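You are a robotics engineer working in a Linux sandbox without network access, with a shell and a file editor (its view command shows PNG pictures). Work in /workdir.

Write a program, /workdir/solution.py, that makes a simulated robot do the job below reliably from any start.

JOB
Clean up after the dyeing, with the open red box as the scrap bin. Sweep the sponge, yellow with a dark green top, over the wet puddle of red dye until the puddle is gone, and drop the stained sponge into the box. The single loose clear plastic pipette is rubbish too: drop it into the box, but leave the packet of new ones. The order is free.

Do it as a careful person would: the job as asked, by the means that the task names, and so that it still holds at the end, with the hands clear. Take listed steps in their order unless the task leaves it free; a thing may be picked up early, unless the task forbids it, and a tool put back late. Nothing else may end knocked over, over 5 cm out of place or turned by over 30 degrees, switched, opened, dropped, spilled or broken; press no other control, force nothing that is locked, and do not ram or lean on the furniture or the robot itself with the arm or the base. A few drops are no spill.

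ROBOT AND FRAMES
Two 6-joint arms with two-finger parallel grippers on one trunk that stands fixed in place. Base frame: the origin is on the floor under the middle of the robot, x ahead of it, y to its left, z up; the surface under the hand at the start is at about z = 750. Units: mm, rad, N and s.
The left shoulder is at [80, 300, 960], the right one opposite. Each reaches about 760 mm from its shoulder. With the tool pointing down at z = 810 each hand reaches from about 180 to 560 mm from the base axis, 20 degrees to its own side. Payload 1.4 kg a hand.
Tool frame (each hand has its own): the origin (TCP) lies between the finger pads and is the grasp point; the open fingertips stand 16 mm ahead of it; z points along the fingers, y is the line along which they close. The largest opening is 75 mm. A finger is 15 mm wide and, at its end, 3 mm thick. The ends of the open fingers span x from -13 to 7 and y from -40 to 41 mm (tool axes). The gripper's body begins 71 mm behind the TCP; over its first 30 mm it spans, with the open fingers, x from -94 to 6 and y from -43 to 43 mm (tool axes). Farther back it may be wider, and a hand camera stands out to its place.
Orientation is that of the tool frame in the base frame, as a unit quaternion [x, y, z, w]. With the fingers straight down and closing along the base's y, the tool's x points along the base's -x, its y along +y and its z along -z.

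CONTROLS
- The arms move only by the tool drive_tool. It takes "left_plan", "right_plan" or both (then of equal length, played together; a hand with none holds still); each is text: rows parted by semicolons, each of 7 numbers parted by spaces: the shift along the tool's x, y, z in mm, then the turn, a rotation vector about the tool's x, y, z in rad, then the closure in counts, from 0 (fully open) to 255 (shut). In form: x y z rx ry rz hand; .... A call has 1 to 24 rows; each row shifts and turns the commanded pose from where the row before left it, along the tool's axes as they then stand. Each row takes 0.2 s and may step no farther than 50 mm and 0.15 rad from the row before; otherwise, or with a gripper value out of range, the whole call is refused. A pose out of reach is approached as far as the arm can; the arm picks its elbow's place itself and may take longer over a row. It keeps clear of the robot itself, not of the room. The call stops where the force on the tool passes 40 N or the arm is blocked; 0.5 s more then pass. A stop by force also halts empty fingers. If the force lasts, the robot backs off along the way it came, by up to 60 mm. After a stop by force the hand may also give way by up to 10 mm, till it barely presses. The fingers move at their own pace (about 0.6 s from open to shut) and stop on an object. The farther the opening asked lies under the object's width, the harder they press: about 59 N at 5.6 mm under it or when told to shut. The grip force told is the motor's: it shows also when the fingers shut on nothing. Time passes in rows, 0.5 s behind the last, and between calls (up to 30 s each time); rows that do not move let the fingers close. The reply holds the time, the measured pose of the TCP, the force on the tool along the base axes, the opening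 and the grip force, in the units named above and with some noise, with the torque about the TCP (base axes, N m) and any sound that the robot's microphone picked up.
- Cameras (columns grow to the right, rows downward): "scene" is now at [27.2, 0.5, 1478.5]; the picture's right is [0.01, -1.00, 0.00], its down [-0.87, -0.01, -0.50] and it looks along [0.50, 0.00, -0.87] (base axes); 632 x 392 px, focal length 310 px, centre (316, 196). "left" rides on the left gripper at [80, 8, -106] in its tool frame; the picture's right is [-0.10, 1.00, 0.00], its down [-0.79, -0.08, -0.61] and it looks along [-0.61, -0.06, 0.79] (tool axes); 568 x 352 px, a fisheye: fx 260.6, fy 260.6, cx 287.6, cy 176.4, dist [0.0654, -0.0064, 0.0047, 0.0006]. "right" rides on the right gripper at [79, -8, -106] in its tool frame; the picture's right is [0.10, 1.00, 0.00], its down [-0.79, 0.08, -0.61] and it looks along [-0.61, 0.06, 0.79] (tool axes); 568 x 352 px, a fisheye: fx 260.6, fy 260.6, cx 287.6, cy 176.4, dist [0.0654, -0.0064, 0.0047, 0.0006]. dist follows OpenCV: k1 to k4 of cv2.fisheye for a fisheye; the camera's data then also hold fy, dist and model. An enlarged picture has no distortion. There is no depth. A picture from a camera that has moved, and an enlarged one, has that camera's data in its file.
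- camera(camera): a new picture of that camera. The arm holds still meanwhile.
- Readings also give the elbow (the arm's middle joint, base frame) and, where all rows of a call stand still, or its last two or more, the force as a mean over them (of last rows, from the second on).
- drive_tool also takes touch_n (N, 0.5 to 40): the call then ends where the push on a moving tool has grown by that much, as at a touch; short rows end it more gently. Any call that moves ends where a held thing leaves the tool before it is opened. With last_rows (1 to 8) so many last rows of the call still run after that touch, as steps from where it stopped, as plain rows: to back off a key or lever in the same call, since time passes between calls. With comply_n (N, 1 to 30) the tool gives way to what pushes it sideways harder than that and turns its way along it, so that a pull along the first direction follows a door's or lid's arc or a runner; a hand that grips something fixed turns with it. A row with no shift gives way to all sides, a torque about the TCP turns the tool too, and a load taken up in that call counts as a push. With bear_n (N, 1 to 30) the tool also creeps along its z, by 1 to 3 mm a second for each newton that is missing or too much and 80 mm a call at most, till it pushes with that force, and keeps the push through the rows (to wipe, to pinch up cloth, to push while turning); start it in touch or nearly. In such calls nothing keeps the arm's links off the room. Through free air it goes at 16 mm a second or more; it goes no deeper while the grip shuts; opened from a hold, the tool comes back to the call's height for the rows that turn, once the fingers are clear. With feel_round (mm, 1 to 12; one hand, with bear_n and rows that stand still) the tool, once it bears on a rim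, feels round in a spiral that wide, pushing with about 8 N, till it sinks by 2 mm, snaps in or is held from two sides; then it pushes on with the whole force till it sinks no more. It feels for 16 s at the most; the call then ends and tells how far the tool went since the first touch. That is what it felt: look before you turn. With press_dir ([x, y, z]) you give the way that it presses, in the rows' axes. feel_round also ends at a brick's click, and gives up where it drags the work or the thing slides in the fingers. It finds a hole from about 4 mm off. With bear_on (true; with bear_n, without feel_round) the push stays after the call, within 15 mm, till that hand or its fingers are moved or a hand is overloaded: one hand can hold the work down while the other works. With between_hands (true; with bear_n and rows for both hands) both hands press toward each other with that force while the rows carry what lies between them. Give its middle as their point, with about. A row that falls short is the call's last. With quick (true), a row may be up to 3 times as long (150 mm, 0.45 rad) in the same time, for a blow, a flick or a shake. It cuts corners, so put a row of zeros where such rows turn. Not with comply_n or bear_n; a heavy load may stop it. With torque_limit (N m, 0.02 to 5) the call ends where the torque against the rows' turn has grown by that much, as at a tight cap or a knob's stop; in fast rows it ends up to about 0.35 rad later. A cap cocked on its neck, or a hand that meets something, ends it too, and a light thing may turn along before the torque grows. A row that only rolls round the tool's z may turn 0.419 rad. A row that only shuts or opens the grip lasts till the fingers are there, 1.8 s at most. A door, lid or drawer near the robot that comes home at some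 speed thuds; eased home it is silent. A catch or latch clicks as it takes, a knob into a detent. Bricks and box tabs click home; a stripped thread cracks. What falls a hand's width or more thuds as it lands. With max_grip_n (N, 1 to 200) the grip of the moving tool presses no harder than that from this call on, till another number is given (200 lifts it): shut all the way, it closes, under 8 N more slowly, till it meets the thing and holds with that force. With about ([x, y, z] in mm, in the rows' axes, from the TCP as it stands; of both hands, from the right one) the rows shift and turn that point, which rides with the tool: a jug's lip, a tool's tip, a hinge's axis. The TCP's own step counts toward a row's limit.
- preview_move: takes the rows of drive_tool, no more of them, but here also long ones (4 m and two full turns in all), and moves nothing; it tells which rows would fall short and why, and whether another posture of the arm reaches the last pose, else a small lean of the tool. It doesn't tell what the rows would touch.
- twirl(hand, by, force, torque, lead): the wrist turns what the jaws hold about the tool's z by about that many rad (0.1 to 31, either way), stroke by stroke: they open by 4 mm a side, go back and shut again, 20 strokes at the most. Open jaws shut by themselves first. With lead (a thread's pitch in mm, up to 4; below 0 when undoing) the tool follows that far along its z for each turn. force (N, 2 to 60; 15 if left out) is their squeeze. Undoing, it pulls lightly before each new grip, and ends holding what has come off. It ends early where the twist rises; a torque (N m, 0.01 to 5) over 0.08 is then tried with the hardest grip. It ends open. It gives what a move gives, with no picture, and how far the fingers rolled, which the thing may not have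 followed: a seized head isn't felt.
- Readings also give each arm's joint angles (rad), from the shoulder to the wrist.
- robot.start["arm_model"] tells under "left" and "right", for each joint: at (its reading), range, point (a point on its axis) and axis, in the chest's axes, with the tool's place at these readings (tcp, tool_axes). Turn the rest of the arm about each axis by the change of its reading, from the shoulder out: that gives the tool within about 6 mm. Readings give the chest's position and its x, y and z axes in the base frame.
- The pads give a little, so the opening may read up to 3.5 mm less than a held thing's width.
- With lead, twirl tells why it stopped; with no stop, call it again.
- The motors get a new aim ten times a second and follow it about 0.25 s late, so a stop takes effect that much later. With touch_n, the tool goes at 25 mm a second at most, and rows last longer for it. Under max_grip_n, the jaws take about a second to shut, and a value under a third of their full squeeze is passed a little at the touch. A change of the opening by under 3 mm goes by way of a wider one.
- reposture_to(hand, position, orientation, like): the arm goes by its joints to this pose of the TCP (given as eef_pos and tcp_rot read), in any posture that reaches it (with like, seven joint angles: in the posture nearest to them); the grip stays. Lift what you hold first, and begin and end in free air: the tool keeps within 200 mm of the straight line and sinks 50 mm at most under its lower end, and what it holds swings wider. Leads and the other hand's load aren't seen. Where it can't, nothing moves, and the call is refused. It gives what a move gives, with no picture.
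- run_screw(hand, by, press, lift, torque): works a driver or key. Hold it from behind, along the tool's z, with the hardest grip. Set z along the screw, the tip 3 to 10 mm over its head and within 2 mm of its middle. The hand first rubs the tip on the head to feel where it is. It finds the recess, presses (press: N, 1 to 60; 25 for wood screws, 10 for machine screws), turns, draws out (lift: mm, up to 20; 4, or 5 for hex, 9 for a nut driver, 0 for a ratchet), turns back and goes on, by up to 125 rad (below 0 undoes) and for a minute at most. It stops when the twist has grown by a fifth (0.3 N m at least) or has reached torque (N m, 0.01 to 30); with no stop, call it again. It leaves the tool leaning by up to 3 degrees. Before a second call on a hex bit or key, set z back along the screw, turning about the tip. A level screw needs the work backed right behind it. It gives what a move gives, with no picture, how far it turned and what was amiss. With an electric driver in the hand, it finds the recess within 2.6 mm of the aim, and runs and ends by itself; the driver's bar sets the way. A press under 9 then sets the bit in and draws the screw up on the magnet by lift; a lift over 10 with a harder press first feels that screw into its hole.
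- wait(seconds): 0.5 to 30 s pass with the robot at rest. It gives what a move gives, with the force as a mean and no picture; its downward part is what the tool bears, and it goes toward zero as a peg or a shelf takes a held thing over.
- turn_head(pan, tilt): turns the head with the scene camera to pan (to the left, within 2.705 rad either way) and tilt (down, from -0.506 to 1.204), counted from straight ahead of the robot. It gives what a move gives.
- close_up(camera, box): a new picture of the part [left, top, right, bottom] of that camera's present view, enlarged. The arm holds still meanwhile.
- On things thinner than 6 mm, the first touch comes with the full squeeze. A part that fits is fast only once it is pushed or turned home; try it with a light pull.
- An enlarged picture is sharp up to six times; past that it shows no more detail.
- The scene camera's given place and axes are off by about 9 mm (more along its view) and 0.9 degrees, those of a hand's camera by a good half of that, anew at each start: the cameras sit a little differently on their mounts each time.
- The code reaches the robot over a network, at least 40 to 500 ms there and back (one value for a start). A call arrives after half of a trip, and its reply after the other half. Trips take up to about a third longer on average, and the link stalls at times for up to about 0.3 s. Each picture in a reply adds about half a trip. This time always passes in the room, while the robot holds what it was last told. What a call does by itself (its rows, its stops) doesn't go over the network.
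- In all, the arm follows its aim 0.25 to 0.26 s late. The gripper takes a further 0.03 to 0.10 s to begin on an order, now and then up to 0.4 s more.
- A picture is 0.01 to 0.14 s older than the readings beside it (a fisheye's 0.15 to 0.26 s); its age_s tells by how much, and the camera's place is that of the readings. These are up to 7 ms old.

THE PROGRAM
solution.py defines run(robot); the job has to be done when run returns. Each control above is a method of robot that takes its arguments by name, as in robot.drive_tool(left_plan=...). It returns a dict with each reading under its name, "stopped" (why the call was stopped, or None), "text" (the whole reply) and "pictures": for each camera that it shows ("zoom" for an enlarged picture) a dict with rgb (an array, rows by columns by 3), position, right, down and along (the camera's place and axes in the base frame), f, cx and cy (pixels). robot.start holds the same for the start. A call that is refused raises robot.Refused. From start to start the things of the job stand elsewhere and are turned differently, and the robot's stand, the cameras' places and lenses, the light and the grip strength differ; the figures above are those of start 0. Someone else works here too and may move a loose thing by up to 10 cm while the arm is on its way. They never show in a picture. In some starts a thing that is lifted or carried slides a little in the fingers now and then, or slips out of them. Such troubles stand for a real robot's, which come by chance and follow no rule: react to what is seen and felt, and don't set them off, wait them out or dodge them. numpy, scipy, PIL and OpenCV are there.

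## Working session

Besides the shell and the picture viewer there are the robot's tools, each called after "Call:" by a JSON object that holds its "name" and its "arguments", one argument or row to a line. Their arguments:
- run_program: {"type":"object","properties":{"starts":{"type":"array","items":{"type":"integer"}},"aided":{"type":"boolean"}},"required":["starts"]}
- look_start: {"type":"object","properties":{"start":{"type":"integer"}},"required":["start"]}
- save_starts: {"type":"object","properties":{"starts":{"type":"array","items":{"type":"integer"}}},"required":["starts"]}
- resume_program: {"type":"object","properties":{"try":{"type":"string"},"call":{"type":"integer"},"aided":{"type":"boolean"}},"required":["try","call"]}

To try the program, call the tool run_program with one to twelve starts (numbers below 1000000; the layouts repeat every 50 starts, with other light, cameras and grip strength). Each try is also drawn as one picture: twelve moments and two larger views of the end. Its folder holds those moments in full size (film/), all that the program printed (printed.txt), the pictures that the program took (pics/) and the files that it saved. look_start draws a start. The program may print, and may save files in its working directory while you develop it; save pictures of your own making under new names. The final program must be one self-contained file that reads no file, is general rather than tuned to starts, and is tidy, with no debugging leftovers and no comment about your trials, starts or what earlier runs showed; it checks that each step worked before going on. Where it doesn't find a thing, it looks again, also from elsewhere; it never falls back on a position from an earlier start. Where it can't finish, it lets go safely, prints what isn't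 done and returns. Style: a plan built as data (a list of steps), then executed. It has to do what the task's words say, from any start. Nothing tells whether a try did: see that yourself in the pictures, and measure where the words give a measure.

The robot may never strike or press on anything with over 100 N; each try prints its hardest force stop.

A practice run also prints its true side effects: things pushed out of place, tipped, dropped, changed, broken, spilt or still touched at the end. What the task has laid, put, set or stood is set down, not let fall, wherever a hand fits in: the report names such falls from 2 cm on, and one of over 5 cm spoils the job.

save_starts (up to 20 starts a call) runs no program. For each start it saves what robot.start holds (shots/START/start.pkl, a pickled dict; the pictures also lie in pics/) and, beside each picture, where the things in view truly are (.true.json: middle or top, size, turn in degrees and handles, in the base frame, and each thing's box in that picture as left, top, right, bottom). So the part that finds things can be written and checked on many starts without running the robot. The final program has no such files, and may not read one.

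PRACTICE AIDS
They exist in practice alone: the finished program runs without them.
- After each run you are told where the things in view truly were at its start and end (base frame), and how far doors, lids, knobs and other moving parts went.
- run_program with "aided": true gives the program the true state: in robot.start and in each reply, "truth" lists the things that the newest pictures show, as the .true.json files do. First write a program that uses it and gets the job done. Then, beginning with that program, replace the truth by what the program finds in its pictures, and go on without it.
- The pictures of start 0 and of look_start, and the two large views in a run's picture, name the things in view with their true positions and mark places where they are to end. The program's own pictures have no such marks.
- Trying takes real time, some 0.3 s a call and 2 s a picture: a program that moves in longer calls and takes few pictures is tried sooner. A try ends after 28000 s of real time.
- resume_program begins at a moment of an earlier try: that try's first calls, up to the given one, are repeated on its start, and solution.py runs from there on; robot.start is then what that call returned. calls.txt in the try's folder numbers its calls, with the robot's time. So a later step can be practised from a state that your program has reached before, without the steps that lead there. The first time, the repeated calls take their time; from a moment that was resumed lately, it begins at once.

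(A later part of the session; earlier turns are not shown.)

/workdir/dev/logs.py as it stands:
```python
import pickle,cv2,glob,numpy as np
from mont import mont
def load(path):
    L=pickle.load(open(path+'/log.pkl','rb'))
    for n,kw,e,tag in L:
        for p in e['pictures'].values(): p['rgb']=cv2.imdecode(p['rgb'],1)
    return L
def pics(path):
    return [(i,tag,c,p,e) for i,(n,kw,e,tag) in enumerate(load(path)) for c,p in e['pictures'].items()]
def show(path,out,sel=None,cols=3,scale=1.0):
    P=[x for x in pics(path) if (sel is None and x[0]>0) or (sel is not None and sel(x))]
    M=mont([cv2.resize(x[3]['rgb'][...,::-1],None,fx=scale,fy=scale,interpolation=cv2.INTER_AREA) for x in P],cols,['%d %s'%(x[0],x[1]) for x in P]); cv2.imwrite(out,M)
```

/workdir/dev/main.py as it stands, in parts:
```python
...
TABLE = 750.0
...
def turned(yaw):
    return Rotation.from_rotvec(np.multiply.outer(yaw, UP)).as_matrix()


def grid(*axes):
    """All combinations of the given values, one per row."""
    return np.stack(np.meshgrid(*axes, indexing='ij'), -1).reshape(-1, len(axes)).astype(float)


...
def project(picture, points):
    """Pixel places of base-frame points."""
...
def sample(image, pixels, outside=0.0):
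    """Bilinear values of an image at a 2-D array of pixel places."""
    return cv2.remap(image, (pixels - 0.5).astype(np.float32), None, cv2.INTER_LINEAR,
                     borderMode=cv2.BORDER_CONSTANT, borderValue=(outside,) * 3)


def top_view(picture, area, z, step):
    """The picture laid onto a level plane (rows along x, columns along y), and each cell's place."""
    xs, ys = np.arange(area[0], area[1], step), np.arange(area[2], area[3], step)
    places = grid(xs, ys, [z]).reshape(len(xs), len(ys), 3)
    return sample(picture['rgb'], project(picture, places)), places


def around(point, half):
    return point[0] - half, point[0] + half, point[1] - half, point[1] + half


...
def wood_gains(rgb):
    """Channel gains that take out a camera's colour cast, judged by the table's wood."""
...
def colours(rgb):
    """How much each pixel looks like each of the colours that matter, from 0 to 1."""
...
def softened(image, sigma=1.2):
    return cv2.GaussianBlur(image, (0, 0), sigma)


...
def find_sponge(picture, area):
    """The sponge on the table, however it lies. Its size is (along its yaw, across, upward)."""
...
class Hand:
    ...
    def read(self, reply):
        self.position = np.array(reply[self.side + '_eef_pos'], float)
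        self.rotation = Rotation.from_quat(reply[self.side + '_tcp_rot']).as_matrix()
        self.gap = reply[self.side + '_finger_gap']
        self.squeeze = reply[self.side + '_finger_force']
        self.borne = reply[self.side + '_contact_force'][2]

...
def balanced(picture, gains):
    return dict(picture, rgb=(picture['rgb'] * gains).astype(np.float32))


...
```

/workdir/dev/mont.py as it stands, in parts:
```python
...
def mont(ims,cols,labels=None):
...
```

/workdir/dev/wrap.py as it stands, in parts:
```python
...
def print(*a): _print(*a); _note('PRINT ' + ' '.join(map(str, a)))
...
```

```bash
cd /workdir/dev; python tr.py 020_start114 52 100 | cut -c1-220; grep -n -E "strength|plan_wipe|puddle \[" ../runs/020_start114/trace.txt | cut -c1-150 | head -70
```

```text
52 drive pick_sponge R[397  10 816] g75 F[2 0 0] r1 | 
53 drive pick_sponge R[395   7 816] g75 F[-1 -1 -1] r1 | 
54 drive pick_sponge R[398  10 818] g75 F[-2 -1 -2] r1 | 
55 camer pick_sponge  | find_sponge [387.9  17.3 766. ] yaw 124 s 0.975 [90. 60. 32.] | sponge_grasp [392.  11. 777.] ypr[124.  21.   0.] cost 15 along 0
56 drive pick_sponge R[394  12 819] g75 F[ 9  5 -3] r1 | 
57 camer pick_sponge  | find_sponge [387.6  18.  766. ] yaw 123 s 0.980 [90. 60. 32.]
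58 drive pick_sponge R[393  13 791] g75 F[-5 -5  3] r5 sponge->[391  -6 770   0] | 
59 drive pick_sponge R[391  12 776] g75 F[-4 -3  2] r2 sponge->[380 -18 783   0] | GRIP right [392.  11. 777.] ypr[124.  21.   0.] cost 15 along 0 at [391.  1
60 drive grip R[391  12 772] g24 F[-7 -6  1] r1 sponge->[397  -5 783   0] | gap 23.9
61 drive lift R[389  10 817] g22 F[ 5  3 -2] r3 sponge->[394  -7 826   0] | 
62 drive lift R[392  12 907] g22 F[ 5  3 -1] r5 | 
63 close view  | find_box [666.1   1.4 798.5] yaw 83 s 0.638
64 drive clear_view R[ 321 -340  930] g22 F[2 0 2] r24 | 
65 drive clear_view R[ 270 -449  931] g22 F[ 0  0 -1] r8 | 
66 close view  | find_box [661.5  -6.1 798.5] yaw 68 s 0.777 | plan_wipe [ 487. -157.  777.] ypr[19. 21.  0.] cost 0 along 0
67 drive rub R[ 487 -161  912] g22 F[-6 -2 -2] r16 | 
68 drive rub R[ 492 -154  797] g22 F[0 0 3] r6 | 
69 drive rub R[ 487 -156  792] g22 F[4 2 0] r1 | 
70 drive rub R[ 487 -156  775] g22 F[-5 -1  4] r7 sponge->[ 490 -165  783    0] | 
71 drive rub R[ 488 -156  773] g22 F[-4 -1  6] r7 | 
72 drive rub R[ 495 -159  773] g21 F[ 1 -1  6] r21 sponge->[ 498 -169  782    0] | 
73 drive rub R[ 497 -153  773] g21 F[-3 -3  7] r21 sponge->[ 500 -163  782    0] | 
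74 drive rub R[ 492 -156  774] g20 F[3 0 6] r21 sponge->[ 494 -166  782    0] | 
75 drive rub R[ 490 -157  774] g20 F[3 0 7] r21 | 
76 drive rub R[ 492 -158  817] g20 F[-9 -4  0] r3 sponge->[ 495 -165  826    0] | 
77 drive clear_view R[ 490 -158  861] g20 F[ 1  0 -4] r3 | 
78 drive clear_view R[ 493 -158  915] g20 F[-1  0 -1] r3 | 
79 drive clear_view R[ 272 -451  930] g20 F[ 3 -2  0] r16 | 
80 close view  | find_stain [ 505. -172.  750.] strength 0.249 mean 0.041 change -1.000
81 close view  | find_box [661.9  -6.1 798.5] yaw 68 s 0.818 | plan_wipe [ 492. -166.  777.] ypr[17. 21.  0.] cost 0 along 0
82 drive rub R[ 492 -167  914] g20 F[-6 -3 -2] r17 | 
83 drive rub R[ 496 -164  796] g20 F[-2  0  3] r7 | 
84 drive rub R[ 492 -165  792] g20 F[4 2 0] r1 | 
85 drive rub R[ 493 -164  775] g20 F[ 0 -1  4] r7 sponge->[ 496 -173  784    0] | 
86 drive rub R[ 494 -164  773] g20 F[-2 -1  6] r7 | 
87 drive rub R[ 503 -171  773] g20 F[ 3 -2  7] r21 sponge->[ 505 -181  781    0] | 
88 drive rub R[ 502 -157  773] g20 F[ 3 -1  7] r21 sponge->[ 504 -167  782    0] | 
89 drive rub R[ 497 -164  774] g20 F[2 1 9] r21 sponge->[ 500 -174  782    0] | 
90 drive rub R[ 494 -166  774] g20 F[4 0 8] r21 sponge->[ 497 -176  782    0] | 
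91 drive rub R[ 498 -166  818] g20 F[-6 -3  1] r3 sponge->[ 501 -173  827    0] | 
92 drive clear_view R[ 495 -166  860] g20 F[ 1  0 -4] r3 | 
93 drive clear_view R[ 498 -166  916] g20 F[-4 -1 -2] r3 | 
94 drive clear_view R[ 270 -449  928] g20 F[ 1 -1 -1] r16 | 
95 close view  | find_stain [ 509. -178.  750.] strength 0.216 mean 0.020 change 0.179
96 close view  | find_box [661.2  -6.1 798.5] yaw 68 s 0.819 | plan_wipe [ 494. -168.  777.] ypr[17. 21.  0.] cost 0 along 0
97 drive rub R[ 497 -172  918] g20 F[0 0 0] r16 | 
98 drive rub R[ 497 -167  796] g20 F[ 1 -1  2] r7 | 
99 drive rub R[ 494 -169  791] g20 F[-2 -1  2] r1 | 
100 drive rub R[ 496 -168  775] g20 F[-2  0  5] r7 sponge->[ 498 -177  783    0] | 
29:43 t68 find_puddle [ 499. -177.  750.] yaw 0 s 1121.000 32.3
42:66 t137 plan_wipe [ 487. -157.  777.] ypr[19. 21.  0.] cost 0 along 0
43:80 t177 find_stain [ 505. -172.  750.] strength 0.249 mean 0.041 change -1.000
45:81 t177 plan_wipe [ 492. -166.  777.] ypr[17. 21.  0.] cost 0 along 0
46:95 t218 find_stain [ 509. -178.  750.] strength 0.216 mean 0.020 change 0.179
48:96 t218 plan_wipe [ 494. -168.  777.] ypr[17. 21.  0.] cost 0 along 0
49:110 t259 find_stain [ 508. -179.  750.] strength 0.211 mean 0.018 change 0.028
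51:111 t259 plan_wipe [ 494. -169.  777.] ypr[17. 21.  0.] cost 0 along 0
52:125 t299 find_stain [ 510. -179.  750.] strength 0.200 mean 0.016 change 0.033
54:126 t299 plan_wipe [ 495. -169.  777.] ypr[17. 21.  0.] cost 0 along 0
55:140 t340 find_stain [ 510. -178.  750.] strength 0.200 mean 0.016 change 0.003
57:141 t340 plan_wipe [ 495. -169.  777.] ypr[17. 21.  0.] cost 0 along 0
58:155 t380 find_stain [ 510. -179.  750.] strength 0.201 mean 0.017 change 0.002
61:156 t380 plan_wipe [ 487. -157.  777.] ypr[19. 21.  0.] cost 0 along 0
62:170 t420 find_stain [ 510. -179.  750.] strength 0.200 mean 0.016 change 0.004
64:171 t420 plan_wipe [ 495. -169.  777.] ypr[17. 21.  0.] cost 0 along 0
65:185 t461 find_stain [ 509. -180.  750.] strength 0.182 mean 0.013 change 0.058
67:186 t461 plan_wipe [ 494. -170.  777.] ypr[17. 21.  0.] cost 0 along 0
68:200 t501 find_stain [ 509. -180.  750.] strength 0.180 mean 0.013 change 0.004
70:201 t501 plan_wipe [ 494. -170.  777.] ypr[17. 21.  0.] cost 0 along 0
71:215 t542 find_stain [ 508. -182.  750.] strength 0.150 mean 0.008 change 0.075
73:216 t542 plan_wipe [ 494. -170.  777.] ypr[17. 21.  0.] cost 0 along 0
74:230 t581 find_stain [ 508. -182.  750.] strength 0.152 mean 0.008 change 0.003
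76:231 t581 plan_wipe [ 494. -170.  777.] ypr[17. 21.  0.] cost 0 along 0
77:245 t621 find_stain [ 508. -182.  750.] strength 0.151 mean 0.008 change 0.002
80:246 t621 plan_wipe [ 487. -157.  777.] ypr[19. 21.  0.] cost 0 along 0
81:260 t662 find_stain [ 508. -182.  750.] strength 0.152 mean 0.008 change 0.002
83:261 t662 plan_wipe [ 494. -170.  777.] ypr[17. 21.  0.] cost 0 along 0
84:275 t702 find_stain [ 509. -182.  750.] strength 0.152 mean 0.008 change 0.002
86:276 t702 plan_wipe [ 494. -170.  777.] ypr[17. 21.  0.] cost 0 along 0
87:291 t743 find_stain [ 508. -182.  750.] strength 0.150 mean 0.008 change 0.003
89:292 t743 plan_wipe [ 494. -170.  777.] ypr[17. 21.  0.] cost 0 along 0
90:306 t783 find_stain [ 508. -182.  750.] strength 0.151 mean 0.008 change 0.003
92:307 t783 plan_wipe [ 494. -170.  777.] ypr[17. 21.  0.] cost 0 along 0
93:321 t824 find_stain [ 508. -182.  750.] strength 0.149 mean 0.008 change 0.003
95:322 t824 plan_wipe [ 494. -170.  777.] ypr[17. 21.  0.] cost 0 along 0
96:336 t864 find_stain [ 508. -182.  750.] strength 0.151 mean 0.008 change 0.002
99:337 t864 plan_wipe [ 487. -157.  777.] ypr[19. 21.  0.] cost 0 along 0
100:351 t905 find_stain [ 508. -182.  750.] strength 0.150 mean 0.008 change 0.003
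102:352 t905 plan_wipe [ 494. -170.  777.] ypr[17. 21.  0.] cost 0 along 0
103:366 t945 find_stain [ 508. -182.  750.] strength 0.152 mean 0.008 change 0.002
105:367 t945 plan_wipe [ 494. -170.  777.] ypr[17. 21.  0.] cost 0 along 0
106:381 t985 find_stain [ 509. -182.  750.] strength 0.151 mean 0.008 change 0.002
108:382 t985 plan_wipe [ 494. -170.  777.] ypr[17. 21.  0.] cost 0 along 0
109:396 t1026 find_stain [ 508. -182.  750.] strength 0.152 mean 0.008 change 0.002
111:397 t1026 plan_wipe [ 494. -170.  777.] ypr[17. 21.  0.] cost 0 along 0
112:411 t1066 find_stain [ 508. -182.  750.] strength 0.151 mean 0.008 change 0.002
114:412 t1066 plan_wipe [ 494. -170.  777.] ypr[17. 21.  0.] cost 0 along 0
115:426 t1106 find_stain [ 508. -182.  750.] strength 0.151 mean 0.008 change 0.002
118:427 t1106 plan_wipe [ 487. -157.  777.] ypr[19. 21.  0.] cost 0 along 0
119:441 t1147 find_stain [ 508. -182.  750.] strength 0.151 mean 0.008 change 0.002
121:442 t1147 plan_wipe [ 494. -170.  777.] ypr[17. 21.  0.] cost 0 along 0
122:456 t1188 find_stain [ 508. -182.  750.] strength 0.150 mean 0.008 change 0.003
124:457 t1188 plan_wipe [ 494. -170.  777.] ypr[17. 21.  0.] cost 0 along 0
125:471 t1228 find_stain [ 508. -182.  750.] strength 0.149 mean 0.008 change 0.003
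127:472 t1228 plan_wipe [ 494. -170.  777.] ypr[17. 21.  0.] cost 0 along 0
128:488 t1269 find_stain [ 517. -166.  750.] strength 0.018 mean 0.002 change 0.140
130:489 t1269 plan_wipe [ 499. -162.  777.] ypr[17. 21.  0.] cost 0 along 0
131:503 t1310 find_stain [ 520. -161.  750.] strength 0.017 mean 0.001 change 0.012
133:504 t1310 plan_wipe [ 500. -160.  777.] ypr[18. 21.  0.] cost 0 along 0
134:517 t1350 find_stain [ 521. -161.  750.] strength 0.018 mean 0.001 change 0.002
```

```bash
cd /workdir/dev; cat logs.py; cat mont.py; ls ../runs/020_start117 ../runs/020_start117/film; python - <<'E'
from logs import *
import cv2, numpy as np
def im(run,i):
    L=load('../runs/'+run); p=list(L[i][2]['pictures'].values())[0]; return p['rgb'][...,::-1]
a=[im('020_start114',55),im('020_start114',57),im('020_start117',61),im('020_start117',65)]
cv2.imwrite('../out/m.png',np.vstack([np.hstack(a[:2]),np.hstack(a[2:])]))
E
```

```text
import pickle,cv2,glob,numpy as np
from mont import mont
def load(path):
    L=pickle.load(open(path+'/log.pkl','rb'))
    for n,kw,e,tag in L:
        for p in e['pictures'].values(): p['rgb']=cv2.imdecode(p['rgb'],1)
    return L
def pics(path):
    return [(i,tag,c,p,e) for i,(n,kw,e,tag) in enumerate(load(path)) for c,p in e['pictures'].items()]
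def show(path,out,sel=None,cols=3,scale=1.0):
    P=[x for x in pics(path) if (sel is None and x[0]>0) or (sel is not None and sel(x))]
    M=mont([cv2.resize(x[3]['rgb'][...,::-1],None,fx=scale,fy=scale,interpolation=cv2.INTER_AREA) for x in P],cols,['%d %s'%(x[0],x[1]) for x in P]); cv2.imwrite(out,M)
import sys,cv2,numpy as np
def mont(ims,cols,labels=None):
    h=max(i.shape[0] for i in ims); w=max(i.shape[1] for i in ims)
    rows=(len(ims)+cols-1)//cols
    M=np.zeros((rows*h,cols*w,3),np.uint8)
    for k,i in enumerate(ims):
        if i.ndim==2: i=np.dstack([i]*3)
        r,c=divmod(k,cols); M[r*h:r*h+i.shape[0],c*w:c*w+i.shape[1]]=i
        if labels: cv2.putText(M,str(labels[k]),(c*w+4,r*h+18),0,0.6,(0,255,255),2)
    return M
if __name__=='__main__':
    out=sys.argv[1]; cols=int(sys.argv[2]); fs=sys.argv[3:]
    cv2.imwrite(out,mont([cv2.imread(f) for f in fs],cols,[f.split('/')[-3]+'/'+f.split('/')[-1][:-4] if f.count('/')>=2 else f for f in fs]))
../runs/020_start117:
calls.txt
film
film.png
log.pkl
pics
printed.txt
solution.py
trace.txt

../runs/020_start117/film:
00_0s.png
01_21s.png
02_39s.png
03_58s.png
04_89s.png
05_113s.png
06_141s.png
07_150s.png
08_158s.png
09_166s.png
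10_175s.png
11_182s.png
```

View /workdir/out/m.png

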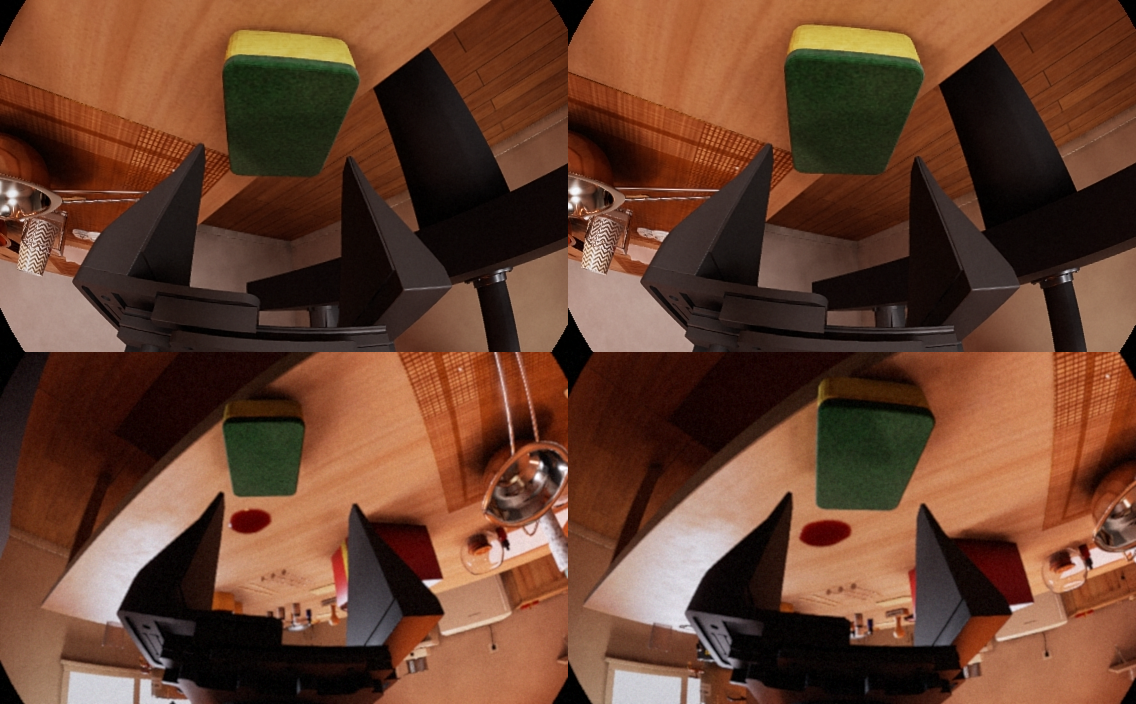

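```bash
cd /workdir/dev; python - <<'E'
from logs import *
import cv2, numpy as np, glob
V=[];N=[]
for run in sorted(glob.glob('../runs/020_*')):
    L=load(run); tr=open(run+'/trace.txt').read().splitlines()
    g=[int(l.split()[0]) for l in tr if 'GRIP right' in l and 'along 0' in l]
    gaps=[(round(e['right_finger_gap']),round(e['right_finger_force'])) for n,kw,e,t in L[g[0]+1:] if n=='drive_tool' and 'right_plan' in kw]
    k=[int(l.split()[0]) for l in tr if 'LET GO sponge' in l]
    print(run[-3:], [l.split('ypr')[1][:16] for l in tr if 'GRIP right' in l and 'along 0' in l], *['%d/%d'%x for x in gaps[:14]], '..', gaps[-6])
    if k:
        V.append(cv2.resize(L[k[0]+1][2]['pictures']['right']['rgb'][...,::-1],None,fx=.6,fy=.6,interpolation=cv2.INTER_AREA)); N.append(run[-3:])
cv2.imwrite('../out/m.png',mont(V,4,N))
L=load('../runs/020_start104')
for i in (40,66,80):
  for j in range(i,i+20):
    t=[t for t in L[j][2].get('truth',[]) if t['name']=='sponge']
    if t: print(j,t[0]); break
E
```

```text
100 ['[-4. 21.  0.] co'] 31/11 25/14 25/14 25/14 25/14 25/14 25/14 25/15 25/15 25/16 25/16 25/16 25/16 25/14 .. (24, 14)
102 ['[14. 21.  0.] co'] 30/12 25/12 24/15 24/15 24/14 24/15 24/15 24/17 24/16 24/17 24/17 24/15 23/15 23/14 .. (22, 14)
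103 ['[ 5. 21.  0.] co'] 32/11 32/10 30/11 30/11 30/11 30/11 30/12 31/12 31/12 31/12 30/13 30/13 29/12 29/12 .. (28, 13)
104 ['[-30.  21.  -0.]'] 34/10 29/13 27/14 27/15 27/14 27/15 27/14 27/14 28/15 27/15 27/16 26/16 26/17 26/17 .. (26, 16)
107 ['[22. 21.  0.] co'] 35/11 32/12 28/14 28/14 28/14 28/14 28/14 28/14 28/15 28/15 27/16 27/16 27/17 26/15 .. (26, 15)
108 ['[ 1. 21.  0.] co'] 29/12 25/13 24/13 24/14 24/15 24/15 24/15 24/15 24/15 24/16 25/17 25/17 25/16 24/14 .. (24, 15)
111 ['[115.  21.   0.]'] 30/12 26/14 26/15 26/14 26/14 26/14 26/15 26/16 26/16 26/16 26/16 26/16 26/14 26/15 .. (25, 14)
114 ['[124.  21.   0.]'] 24/13 22/15 22/15 22/15 22/14 22/14 22/15 22/15 22/15 22/15 21/16 21/17 20/17 20/18 .. (20, 17)
115 ['[-50.  21.   0.]'] 33/12 29/13 27/14 27/14 27/15 27/14 27/14 27/16 27/15 27/16 27/16 26/16 26/16 26/16 .. (26, 16)Traceback (most recent call last):
  File "<stdin>", line 9, in <module>
IndexError: list index out of range
```

View /workdir/out/m.png

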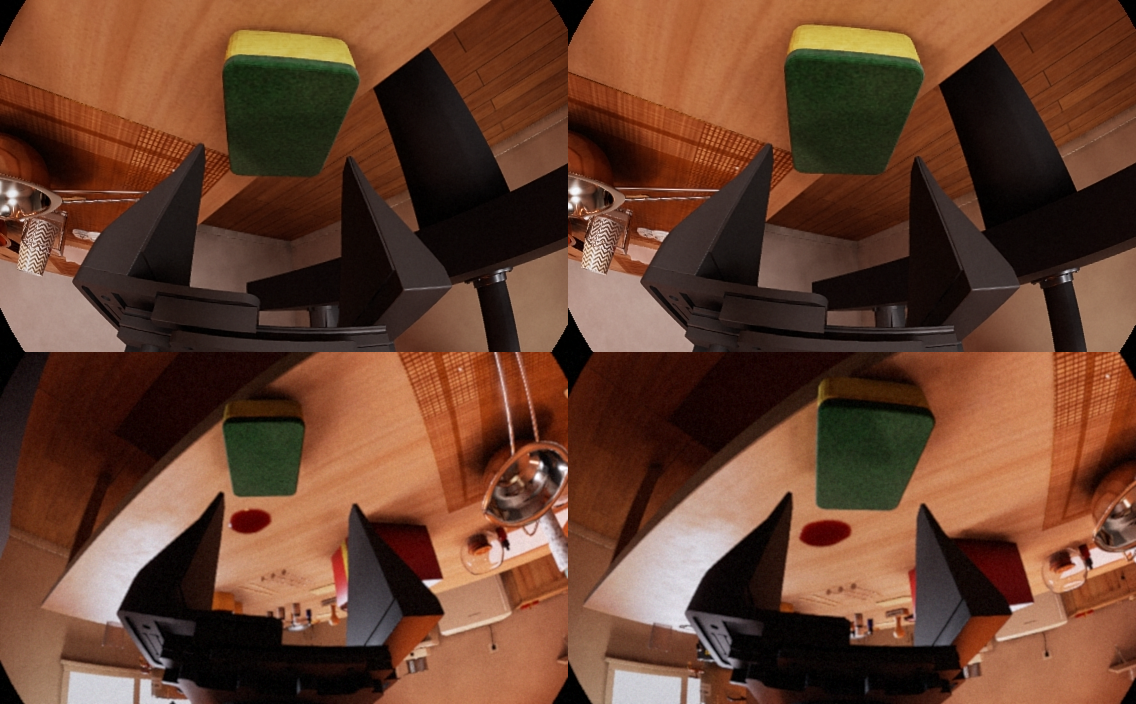

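```bash
cd /workdir/dev; python - <<'E'
from logs import *
import cv2, numpy as np, glob
V=[];N=[]
for run in sorted(glob.glob('../runs/020_*')):
    L=load(run); tr=open(run+'/trace.txt').read().splitlines()
    k=[int(l.split()[0]) for l in tr if 'LET GO sponge' in l]
    if k:
        V.append(cv2.resize(L[k[0]+1][2]['pictures']['right']['rgb'][...,::-1],None,fx=.6,fy=.6,interpolation=cv2.INTER_AREA)); N.append(run[-3:])
V.append(cv2.resize(cv2.imread('../runs/020_start117/film/06_141s.png'),(341,211))); N.append('117')
cv2.imwrite('../out/m.png',mont(V,4,N))
L=load('../runs/020_start104')
for i in (40,66,80):
  for j in range(i,i+20):
    t=[t for t in L[j][2].get('truth',[]) if t['name']=='sponge']
    if t: print(j,t[0]); break
E
```

```text
40 {'name': 'sponge', 'centre': [382.0, -43.0, 766.0], 'corners': [[436.0, -41.0, 767.0], [359.0, 6.0, 779.0], [328.0, -45.0, 767.0], [405.0, -92.0, 753.0]], 'top_z': 782.0}
66 {'name': 'sponge', 'centre': [430.0, -216.0, 768.0], 'corners': [[479.0, -229.0, 769.0], [455.0, -171.0, 757.0], [380.0, -201.0, 761.0], [404.0, -260.0, 756.0]], 'top_z': 789.0}
80 {'name': 'sponge', 'centre': [442.0, -224.0, 770.0], 'corners': [[492.0, -230.0, 779.0], [460.0, -177.0, 759.0], [390.0, -215.0, 764.0], [422.0, -271.0, 758.0]], 'top_z': 792.0}
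```

View /workdir/out/m.png

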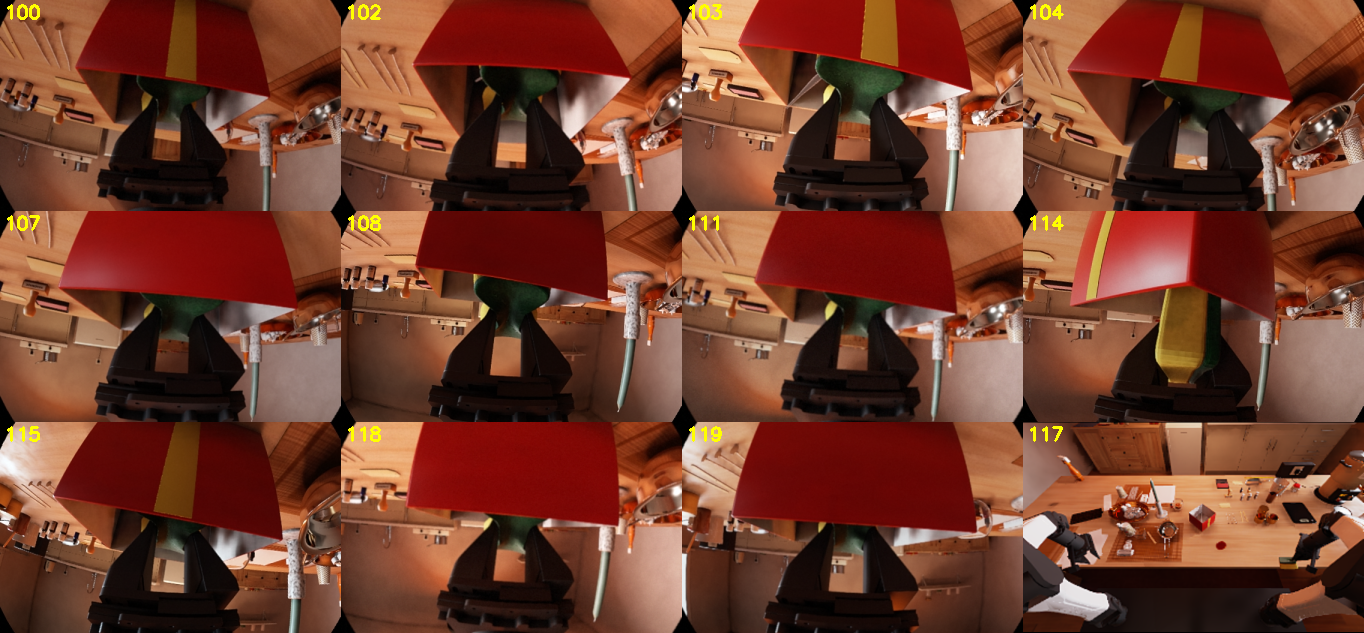

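```bash
cd /workdir/dev; cat > t_sp.py <<'E'
import sys,glob,pickle
from logs import *
from main import *
from scipy.optimize import minimize
D=[]
for run in sorted(glob.glob('../runs/0[12][0-9]_*')):
    if run.split('/')[-1][:3] not in ('012','019','020'): continue
    L=load(run); tr=open(run+'/trace.txt').read().splitlines()
    g=[int(l.split()[0]) for l in tr if 'GRIP right' in l and ('along 0' in l or 'along' not in l)]
    if not g: continue
    g=g[-1] if run.split('/')[-1][:3]=='012' else g[0]
    sh=[l for l in tr if 'camera_shift [' in l]
    shift=np.array(sh[-1].split('[')[1].split(']')[0].split(),float)
    gains=wood_gains(L[0][2]['pictures']['right']['rgb'])
    looks=[]
    for i in range(g,0,-1):
        n,kw,e,tag=L[i]
        if n=='camera' and kw['camera']=='right':
            j=max(k for k in range(i) if 'right_eef_pos' in L[k][2] and L[k][0]=='drive_tool'); r=L[j][2]
            R=Rotation.from_quat(r['right_tcp_rot']).as_matrix(); p=balanced(e['pictures']['right'],gains); p['position']=np.array(p['position'])+R@shift
            looks.append((i,p,np.array(r['right_eef_pos']),R,[t for t in e['truth'] if t['name']=='sponge']))
            if 'hover' in tag: break
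    gaps=[(e['right_finger_gap'],e['right_finger_force']) for n,kw,e,t in L[g+1:] if n=='drive_tool' and 'right_plan' in kw][:4]
    after=[(np.array(e['right_eef_pos']),Rotation.from_quat(e['right_tcp_rot']).as_matrix(),[t for t in e.get('truth',[]) if t['name']=='sponge']) for n,kw,e,t in L[g-1:g+5] if n=='drive_tool']
    st=[float(l.split('strength')[1].split()[0]) for l in tr if 'strength' in l]
    D.append(dict(run=run.split('/')[-1],looks=looks,gaps=gaps,after=after,st=st,shift=shift))
pickle.dump(D,open('out/sp.pkl','wb')); print(len(D))
E
python t_sp.py
cat > t_sp2.py <<'E'
import pickle
from main import *
from scipy.optimize import minimize
D=pickle.load(open('out/sp.pkl','rb'))
def outline(p,sp):
    pts=[]
    for k,(sx,sy) in enumerate(((1,1),(-1,1),(-1,-1),(1,-1))):
        pass
def fit6(p,sp):
    paint=colours(p['rgb']); G=softened(paint['green'],1.5); Y=softened(paint['yellow'],1.5)
    a=np.linspace(-36,36,13); b=np.linspace(-21,21,9)
    def ring(d): return np.vstack([grid(a,[-30-d,30+d],[16]),grid([-45-d,45+d],b,[16])])
    inn,out=ring(-1.5),ring(1.5)
    def f(v):
        R=turned(sp.yaw)@Rotation.from_rotvec(v[3:]/50).as_matrix()
        s=lambda P:sample(G,project(p,(P@R.T+sp.place+v[:3]))[None]).mean()
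        return s(out)-s(inn)
    best=None
    for z in (-12,0,12):
        ray=(sp.place-p['position']); x0=np.r_[ray/ray[2]*z,0,0,0]
        r=minimize(f,x0,method='Nelder-Mead',options=dict(initial_simplex=np.vstack([x0,x0+3*np.eye(6)]),maxiter=1500,xatol=.05,fatol=1e-4))
        if best is None or r.fun<best.fun: best=r
    return best.x,-best.fun
for d in D:
    i,p,pos,R,t=d['looks'][0]
    sp=find_sponge(p,around(pos,130))
    if not sp: print(d['run'],'none'); continue
    v,s=fit6(p,sp)
    ax=turned(sp.yaw)
    if ax[:,0]@(R@[-1,0,0])<0: v[3:5]*=-1; ax=ax@turned(np.pi)
    print(d['run'],'r%.0f'%np.linalg.norm(pos[:2]-[80,-300]),'s%.2f'%sp.score,'d',np.round(v[:3]@ax,1),'tilt',np.round(np.degrees(v[3:]/50)),'f%.2f'%s,'gaps',*['%.0f'%g[0] for g in d['gaps']],'z%.0f'%d['after'][1][0][2],'st',d['st'][:2])
E
python t_sp2.py
```

```text
20
019_start51 r399 s0.85 d [-5.6 -0.4  2.9] tilt [-1. -1.  0.] f0.78 gaps 32 28 26 26 z777 st [0.026, 0.009]
019_start56 r344 s0.89 d [-5.4  1.8  3.2] tilt [ 0. -0. -1.] f0.79 gaps 33 30 30 30 z777 st [0.025, 0.016]
019_start62 r472 s0.91 d [-0.2  0.3 -2.2] tilt [ 1.  4. -0.] f0.48 gaps 30 24 23 23 z776 st [0.033, 0.014]
019_start66 r417 s0.96 d [-4.2  0.1  1. ] tilt [ 1. -1. -0.] f0.74 gaps 29 25 24 24 z777 st [0.034, 0.013]
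019_start70 r369 s0.97 d [-3.   0.2 -0.1] tilt [ 1. -1. -0.] f0.74 gaps 31 24 24 24 z776 st [0.192, 0.02]
019_start72 r569 s0.82 d [-9.5  1.5  6. ] tilt [ 2.  2. -1.] f0.77 gaps 32 28 25 25 z779 st [0.189, 0.058]
019_start79 r428 s0.94 d [-8.   1.3  5.7] tilt [4. 1. 2.] f0.76 gaps 33 29 27 27 z778 st [0.15, 0.014]
019_start83 r325 s0.97 d [-4.4 -0.6  3.4] tilt [ 1. -2.  0.] f0.77 gaps 33 28 28 28 z776 st [0.064, 0.019]
020_start100 r415 s0.94 d [-3.3  0.4  1.4] tilt [ 2.  2. -0.] f0.72 gaps 31 25 25 25 z778 st [0.032, 0.026]
020_start102 r295 s0.96 d [ 0.5  0.2 -2. ] tilt [-0.  3. -1.] f0.58 gaps 30 25 24 24 z777 st [0.034, 0.026]
020_start103 r354 s0.97 d [-3.8 -0.   2.4] tilt [ 1. -1. -0.] f0.78 gaps 32 32 30 30 z776 st [0.028, 0.007]
020_start104 r400 s0.80 d [-8.6  2.3  5.3] tilt [5. 3. 1.] f0.75 gaps 34 29 27 27 z777 st [0.221, 0.209]
020_start107 r406 s0.98 d [-5.4  0.5  6.4] tilt [ 2. -3.  1.] f0.83 gaps 35 32 28 28 z776 st [0.046, 0.017]
020_start108 r421 s0.98 d [-4.5  0.6  1.9] tilt [ 1. -1. -0.] f0.77 gaps 29 25 24 24 z777 st [0.037, 0.016]
020_start111 r453 s0.98 d [-3.6 -0.2  1. ] tilt [-0. -1.  0.] f0.76 gaps 30 26 26 26 z776 st [0.026, 0.022]
020_start114 r443 s0.98 d [-10.1  -1.5   5.2] tilt [-4.  4. -2.] f0.71 gaps 24 22 22 22 z776 st [0.249, 0.216]
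020_start115 r393 s0.89 d [-7.8 -0.2  3.9] tilt [5. 3. 1.] f0.76 gaps 33 29 27 27 z777 st [0.071, 0.014]
020_start117 r336 s0.80 d [-1.9 -0.4 -5.3] tilt [-6.  2. -1.] f0.72 gaps 26 16 4 5 z778 st []
020_start118 r481 s0.96 d [-5.4  0.1  5.4] tilt [ 5. -4.  2.] f0.69 gaps 34 30 28 27 z778 st [0.227, 0.022]
020_start119 r400 s0.82 d [-3.1  0.4  0.3] tilt [ 1. -1. -1.] f0.77 gaps 34 28 28 28 z776 st [0.042, 0.019]
```

```bash
cd /workdir/dev; python - <<'E'
from logs import *
from main import *
rows=[]
for r in ('020_start104','020_start114','020_start118','019_start72'):
    run='../runs/'+r; L=load(run); tr=open(run+'/trace.txt').read().splitlines()
    w=[l for l in tr if 'find_puddle [' in l][0]; c=np.array(w.split('[')[1].split(']')[0].split(),float); g=wood_gains(L[0][2]['pictures']['scene']['rgb'])
    ks=[int(w.split()[0])]+[int(l.split()[0]) for l in tr if 'strength' in l]
    ks=ks[:5]+ks[5::3]
    ims=[np.clip(top_view(balanced(L[j][2]['pictures']['zoom'],g),around(c,75),TABLE,1.0)[0][::-1,::-1,::-1],0,255).astype(np.uint8) for j in ks[:9]]
    rows+=ims+[ims[0]*0]*(9-len(ims))
    print(r,[l[l.index('plan_wipe'):] for l in tr if 'plan_wipe' in l][:2],c)
cv2.imwrite('../out/m.png',mont(rows,9))
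E
python tr.py 020_start104 56 84 | cut -c1-200
```

```text
020_start104 ['plan_wipe [ 430. -211.  777.] ypr[24. 21.  0.] cost 0 along 0', 'plan_wipe [ 443. -220.  777.] ypr[32. 21.  0.] cost 0 along 0'] [ 443.5 -228.   750. ]
020_start114 ['plan_wipe [ 487. -157.  777.] ypr[19. 21.  0.] cost 0 along 0', 'plan_wipe [ 492. -166.  777.] ypr[17. 21.  0.] cost 0 along 0'] [ 499. -177.  750.]
020_start118 ['plan_wipe [ 490. -161.  777.] ypr[18. 21.  0.] cost 0 along 0', 'plan_wipe [ 501. -171.  777.] ypr[16. 21.  0.] cost 0 along 0'] [ 499. -180.  750.]
019_start72 ['plan_wipe [ 540. -183.  785.] ypr[14. 21.  0.] cost 0 along 0', 'plan_wipe [ 544. -198.  785.] ypr[12. 21.  0.] cost 0 along 0'] [ 542.5 -177.   750. ]
56 drive grip R[372 -32 774] g34 F[-1 -1  2] r1 sponge->[380 -46 766   0] | gap 34.2
57 drive lift R[370 -32 820] g29 F[-2 -1 -1] r3 sponge->[378 -47 809   0] | 
58 drive lift R[372 -34 907] g27 F[ 3  4 -2] r5 | 
59 close view  | find_box [564.9 -85.5 798.5] yaw 6 s 0.668
60 drive clear_view R[ 273 -448  930] g27 F[3 0 0] r22 | 
61 close view  | find_box [560.8 -83.2 798.5] yaw 18 s 0.882 | plan_wipe [ 430. -211.  777.] ypr[24. 21.  0.] cost 0 along 0
62 drive rub R[ 427 -217  914] g27 F[-8 -1 -2] r13 | 
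63 drive rub R[ 436 -208  796] g27 F[1 0 2] r7 sponge->[ 437 -214  782    0] | 
64 drive rub R[ 431 -211  792] g27 F[3 1 0] r1 sponge->[ 432 -216  778    0] | 
65 drive rub R[ 430 -210  781] g27 F[-1  0  4] r7 sponge->[ 431 -216  769    0] | 
66 drive rub R[ 430 -210  778] g28 F[-2 -1  6] r7 | 
67 drive rub R[ 444 -218  773] g27 F[ 4 -2  6] r21 sponge->[ 446 -225  766    0] | 
68 drive rub R[ 441 -202  773] g27 F[ 2 -2  8] r21 sponge->[ 443 -209  766    0] | 
69 drive rub R[ 429 -206  773] g26 F[3 0 8] r21 sponge->[ 432 -211  766    0] | 
70 drive rub R[ 430 -216  773] g26 F[ 4 -1  8] r21 sponge->[ 433 -221  766    0] | 
71 drive rub R[ 431 -214  823] g26 F[-3  0 -2] r3 sponge->[ 430 -220  811    0] | 
72 drive clear_view R[ 430 -215  871] g26 F[ 0  0 -4] r3 | 
73 drive clear_view R[ 430 -215  914] g26 F[ 0  0 -4] r3 | 
74 drive clear_view R[ 276 -449  933] g26 F[ 3 -2  1] r13 | 
75 close view  | find_stain [ 461. -223.  750.] strength 0.221 mean 0.022 change -1.000
76 close view  | find_box [561.5 -83.2 798.5] yaw 18 s 0.914 | plan_wipe [ 443. -220.  777.] ypr[32. 21.  0.] cost 0 along 0
77 drive rub R[ 438 -225  911] g26 F[-5 -2 -2] r15 | 
78 drive rub R[ 449 -218  797] g26 F[ 0 -1  3] r6 sponge->[ 450 -223  783    0] | 
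79 drive rub R[ 444 -219  792] g26 F[0 0 2] r1 sponge->[ 444 -224  778    0] | 
80 drive rub R[ 442 -219  781] g26 F[ 0 -1  4] r7 sponge->[ 442 -224  770    0] | 
81 drive rub R[ 442 -219  778] g26 F[-2 -1  5] r7 | 
82 drive rub R[ 452 -220  772] g26 F[ 1 -2  7] r21 sponge->[ 452 -224  766    0] | 
83 drive rub R[ 454 -214  773] g26 F[ 3 -1  7] r21 sponge->[ 454 -218  766    0] | 
84 drive rub R[ 444 -216  773] g26 F[3 2 6] r21 sponge->[ 445 -218  766    0] | 
```

View /workdir/out/m.png

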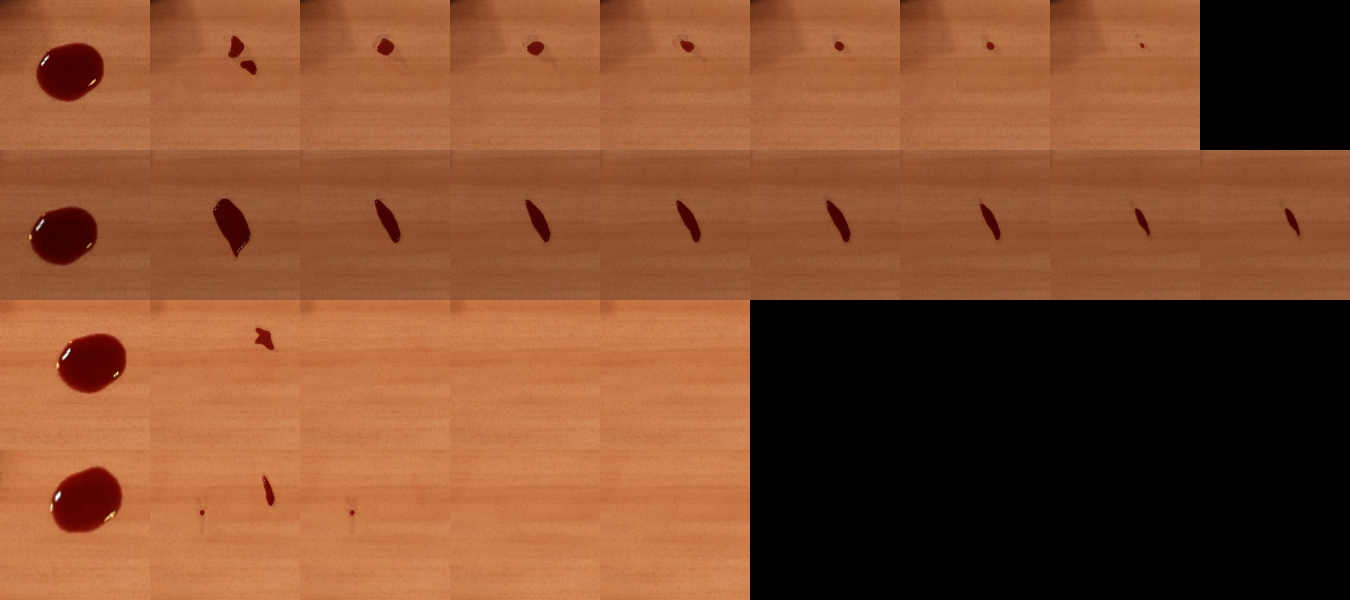

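```bash
cd /workdir/dev; cat > t_drop.py <<'E'
import sys,glob,re
import numpy as np
def vec(s): return np.array(re.split('[ ,]+',s.strip()),float)
for run in sorted(sum((glob.glob('../runs/%s_*'%a) for a in sys.argv[1:]),[])):
    tr=open(run+'/trace.txt').read().splitlines(); out=[]
    for i,l in enumerate(tr):
        if 'LET GO' in l and i+1<len(tr) and 'gift box' in tr[i+1]:
            name=l.split()[4]; pl=vec(l.split('pts [')[1].split(']')[0])
            if pl[2]<800 or name not in tr[i+1]: continue
            t=vec(tr[i+1].split(name+' [')[1].split(']')[0]); b=vec(tr[i+1].split('box [')[1].split(']')[0])
            bb=vec([x for x in tr[:i] if 'find_box [' in x][-1].split('[')[1].split(']')[0])
            out.append('%s plan%s true%s err%s'%(name[:3],(pl-bb).round().astype(int),(t-b).round().astype(int),((t-b)-(pl-bb)).round().astype(int)))
    print(run[8:],*out)
E
python t_drop.py 019 020
cat > ../solution.py <<'E'
import numpy as np
from scipy.spatial.transform import Rotation
def run(robot):
    r = robot.drive_tool(right_plan='0 0 0 0 0 0 255')
    R = Rotation.from_quat(r['right_tcp_rot']).as_matrix(); p0 = np.array(r['right_eef_pos'])
    d = (np.array([0, 0, -1.]) @ R).tolist()
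    def go(rows):
        r = robot.drive_tool(right_plan='; '.join('0 %f 0 0 0 0 255' % y for y in rows), bear_n=4, press_dir=d)
        s = [t['centre'] for t in r.get('truth', []) if t['name'] == 'sponge']
        print(sum(rows), len(rows), round(r['time'], 1), np.round((np.array(r['right_eef_pos']) - p0) @ R, 1), r['right_contact_force'], np.round((np.array(s[0]) - p0) @ R) if s else None, r['stopped'])
    go([0, 0]); go([16] * 3); go([-19.2] * 5); go([19.2] * 5); go([-19.2] * 5); go([16] * 3)
    go([17.5] * 4); go([-20] * 7); go([20] * 7); go([-10] * 14); go([17.5] * 4)
E
```

```text
019_start51 pip plan[ -2   0 104] true[ 1  3 86] err[  4   3 -18] spo plan[-4  5 34] true[-6 -6 30] err[ -2 -11  -4]
019_start56 pip plan[ 11 -10  98] true[11 -9 89] err[  0   1 -10] spo plan[-2  3 38] true[ 2 -3 31] err[ 4 -6 -6]
019_start62 pip plan[ 13  -8 100] true[  7  -5 104] err[-6  3  4] spo plan[ 2 -2 60] true[ 1 -3 58] err[-2 -1 -2]
019_start66 pip plan[  4   6 100] true[ 9  6 94] err[ 6  0 -6] spo plan[-2 -2 62] true[ 4  1 56] err[ 6  4 -6]
019_start70 pip plan[ 9 -7 96] true[ 4 -6 91] err[-5  1 -6] spo plan[-2  3 34] true[ 1 -3 31] err[ 3 -6 -4]
019_start72 pip plan[  0  -4 120] true[  6   2 101] err[  6   6 -18] spo plan[-12 -11 108] true[ 6 -8 91] err[ 18   3 -16]
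019_start79 pip plan[ -8   1 128] true[-13   8 116] err[ -5   7 -12] spo plan[ 2  1 62] true[-9  7 47] err[-11   6 -16]
019_start83 pip plan[  9 -13 100] true[15 -7 88] err[  6   6 -12] spo plan[-5  4 30] true[-6  7 30] err[-1  3  0]
020_start100 pip plan[ 11  -7 106] true[ 19 -11  91] err[  8  -4 -16] spo plan[-4  3 30] true[ 0  2 25] err[ 4 -1 -4]
020_start102 pip plan[ 10  -5 102] true[12  1 86] err[  2   6 -16] spo plan[-2  0 24] true[-4 -5 19] err[-2 -6 -6]
020_start103 pip plan[ -1   3 124] true[ 11   1 115] err[ 12  -2 -10] spo plan[ 0  5 42] true[ 5  7 36] err[ 5  2 -6]
020_start104 pip plan[11 -7 96] true[12 -2 88] err[ 1  5 -8] spo plan[-2  1 24] true[-12  11  17] err[-10  10  -8]
020_start107 pip plan[  6  -3 100] true[ -5  -2 123] err[-11   1  22] spo plan[ 0  1 38] true[ 4  4 31] err[ 4  3 -6]
020_start108 pip plan[  0  -1 122] true[ -5   7 115] err[-5  8 -6] spo plan[ 4  8 58] true[ 3  7 56] err[ 0 -1 -2]
020_start111 pip plan[ 4 -2 98] true[17  8 75] err[ 12  10 -24] spo plan[-1  3 36] true[-1  6 34] err[ 0  3 -2]
020_start114 pip plan[  4 -14 104] true[ 7 -4 91] err[  3  10 -12] spo plan[ 2  3 64] true[-2  9 67] err[-4  6  2]
020_start115 pip plan[  8 -11  96] true[17 -3 76] err[  8   8 -20] spo plan[-2 -6 30] true[-5  4 23] err[-3 10 -8]
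020_start117 pip plan[  6   0 104] true[ -7   7 112] err[-13   8   8]
020_start118 pip plan[  3  -4 106] true[  7   2 107] err[4 6 0] spo plan[  3 -12  60] true[ 4  6 46] err[  1  18 -14]
020_start119 pip plan[-8 -5 68] true[ -6 -10  63] err[ 2 -5 -4] spo plan[ 0 -3 38] true[ 4 -3 29] err[  4   0 -10]
```

Call:
{"name": "resume_program", "arguments": {
  "try": "020_start104",
  "call": 66,
  "aided": true
}}

```text
start 104: the program ran to its end; ended at 154 s after 12 calls; force stops 0; side effects: sponge is still touched; picture: runs/021_start104/film.png
truly, at the start (base frame, mm): sponge middle [382.0, -43.0, 766.0]; gift box middle [566.0, -103.0, 798.0], turned 108.0 degrees; pipette middle [494.0, 212.0, 758.0], turned 33.0 degrees; spice mould middle [425.0, 375.0, 760.0], turned -90.0 degrees; square glass middle [510.0, 301.0, 780.0], turned -93.0 degrees; place mat middle [477.0, 249.0, 751.0], turned -90.0 degrees; wooden wick holder middle [498.0, 235.0, 752.0], turned 38.0 degrees; paper cup middle [542.0, 389.0, 796.0], turned 108.0 degrees; long candle wick middle [582.0, 284.0, 757.0], turned -85.0 degrees; melting pot middle [488.0, 118.0, 773.0], turned -89.0 degrees; fragrance bottle middle [567.0, 454.0, 780.0], turned -98.0 degrees; short candle wick middle [680.0, -304.0, 756.0], turned 0.0 degrees; short candle wick middle [680.0, -330.0, 756.0], turned 3.0 degrees; short candle wick middle [680.0, -355.0, 756.0], turned 6.0 degrees; taper candle middle [713.0, 197.0, 962.0], turned -90.0 degrees; wooden wick holder middle [690.0, -415.0, 751.0], turned -2.0 degrees
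truly, at the end (base frame, mm): sponge middle [460.0, -236.0, 766.0]; gift box middle [566.0, -103.0, 798.0], turned 108.0 degrees; pipette middle [573.0, -102.0, 761.0], turned -30.0 degrees; short candle wick middle [680.0, -304.0, 756.0], turned 0.0 degrees; short candle wick middle [680.0, -330.0, 756.0], turned 3.0 degrees; spice mould middle [426.0, 371.0, 760.0], turned -90.0 degrees; short candle wick middle [680.0, -355.0, 756.0], turned 6.0 degrees; wooden wick holder middle [690.0, -415.0, 751.0], turned -2.0 degrees; paper towel middle [421.0, 644.0, 751.0], its own corners [[312.0, 533.0, 754.0], [528.0, 531.0, 753.0], [530.0, 756.0, 757.0], [314.0, 758.0, 754.0]], 100% lying open; paper cup middle [543.0, 385.0, 796.0], turned 108.0 degrees; wooden wick holder middle [690.0, -445.0, 751.0], turned 5.0 degrees; paper towel middle [431.0, 655.0, 750.0], its own corners [[371.0, 512.0, 750.0], [577.0, 602.0, 750.0], [491.0, 799.0, 752.0], [285.0, 709.0, 748.0]], 100% lying open; fragrance bottle cap middle [568.0, 450.0, 806.0], turned -98.0 degrees; square glass middle [511.0, 297.0, 780.0], turned -92.0 degrees; fragrance bottle middle [568.0, 450.0, 780.0], turned -98.0 degrees; place mat middle [479.0, 245.0, 751.0], turned -90.0 degrees
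0 2 135.1 [ 0.3 -0.   1.1] [-0.5, -0.7, 6.5] [ 5. -6.  9.] None
48 3 136.3 [-3.6 25.2  5.4] [3.2, -3.4, 5.1] [ 0. 13. 12.] None
-96.0 5 137.8 [ -5.5 -30.5   6.1] [-5.1, 4.3, 7.2] [ -3. -28.  13.] None
96.0 5 139.9 [-10.2   7.6   8.5] [4.3, -7.2, 7.6] [-7. -6. 15.] None
-96.0 5 141.5 [ -7.3 -24.6   8.4] [-7.6, 3.8, 8.4] [ -6. -22.  14.] None
48 3 142.6 [ -9.2 -12.2   9.4] [1.8, -2.2, 6.2] [ -6. -19.  15.] None
70.0 4 144.5 [-14.3  33.2   9.9] [3.9, -4.7, 7.8] [-11.  18.  16.] None
-140 7 146.6 [-10.7 -42.2   9.2] [-7.7, 4.9, 8.2] [-10. -38.  16.] None
140 7 149.0 [-18.4  29.3  11.2] [4.9, -6.9, 6.7] [-15.  14.  18.] None
-140 14 152.4 [-12.2 -46.    9.6] [-5.2, 4.2, 6.8] [-12. -42.  17.] None
70.0 4 153.8 [-15.  -27.2  10.5] [3.7, -4.7, 6.8] [-12. -36.  18.] None
```

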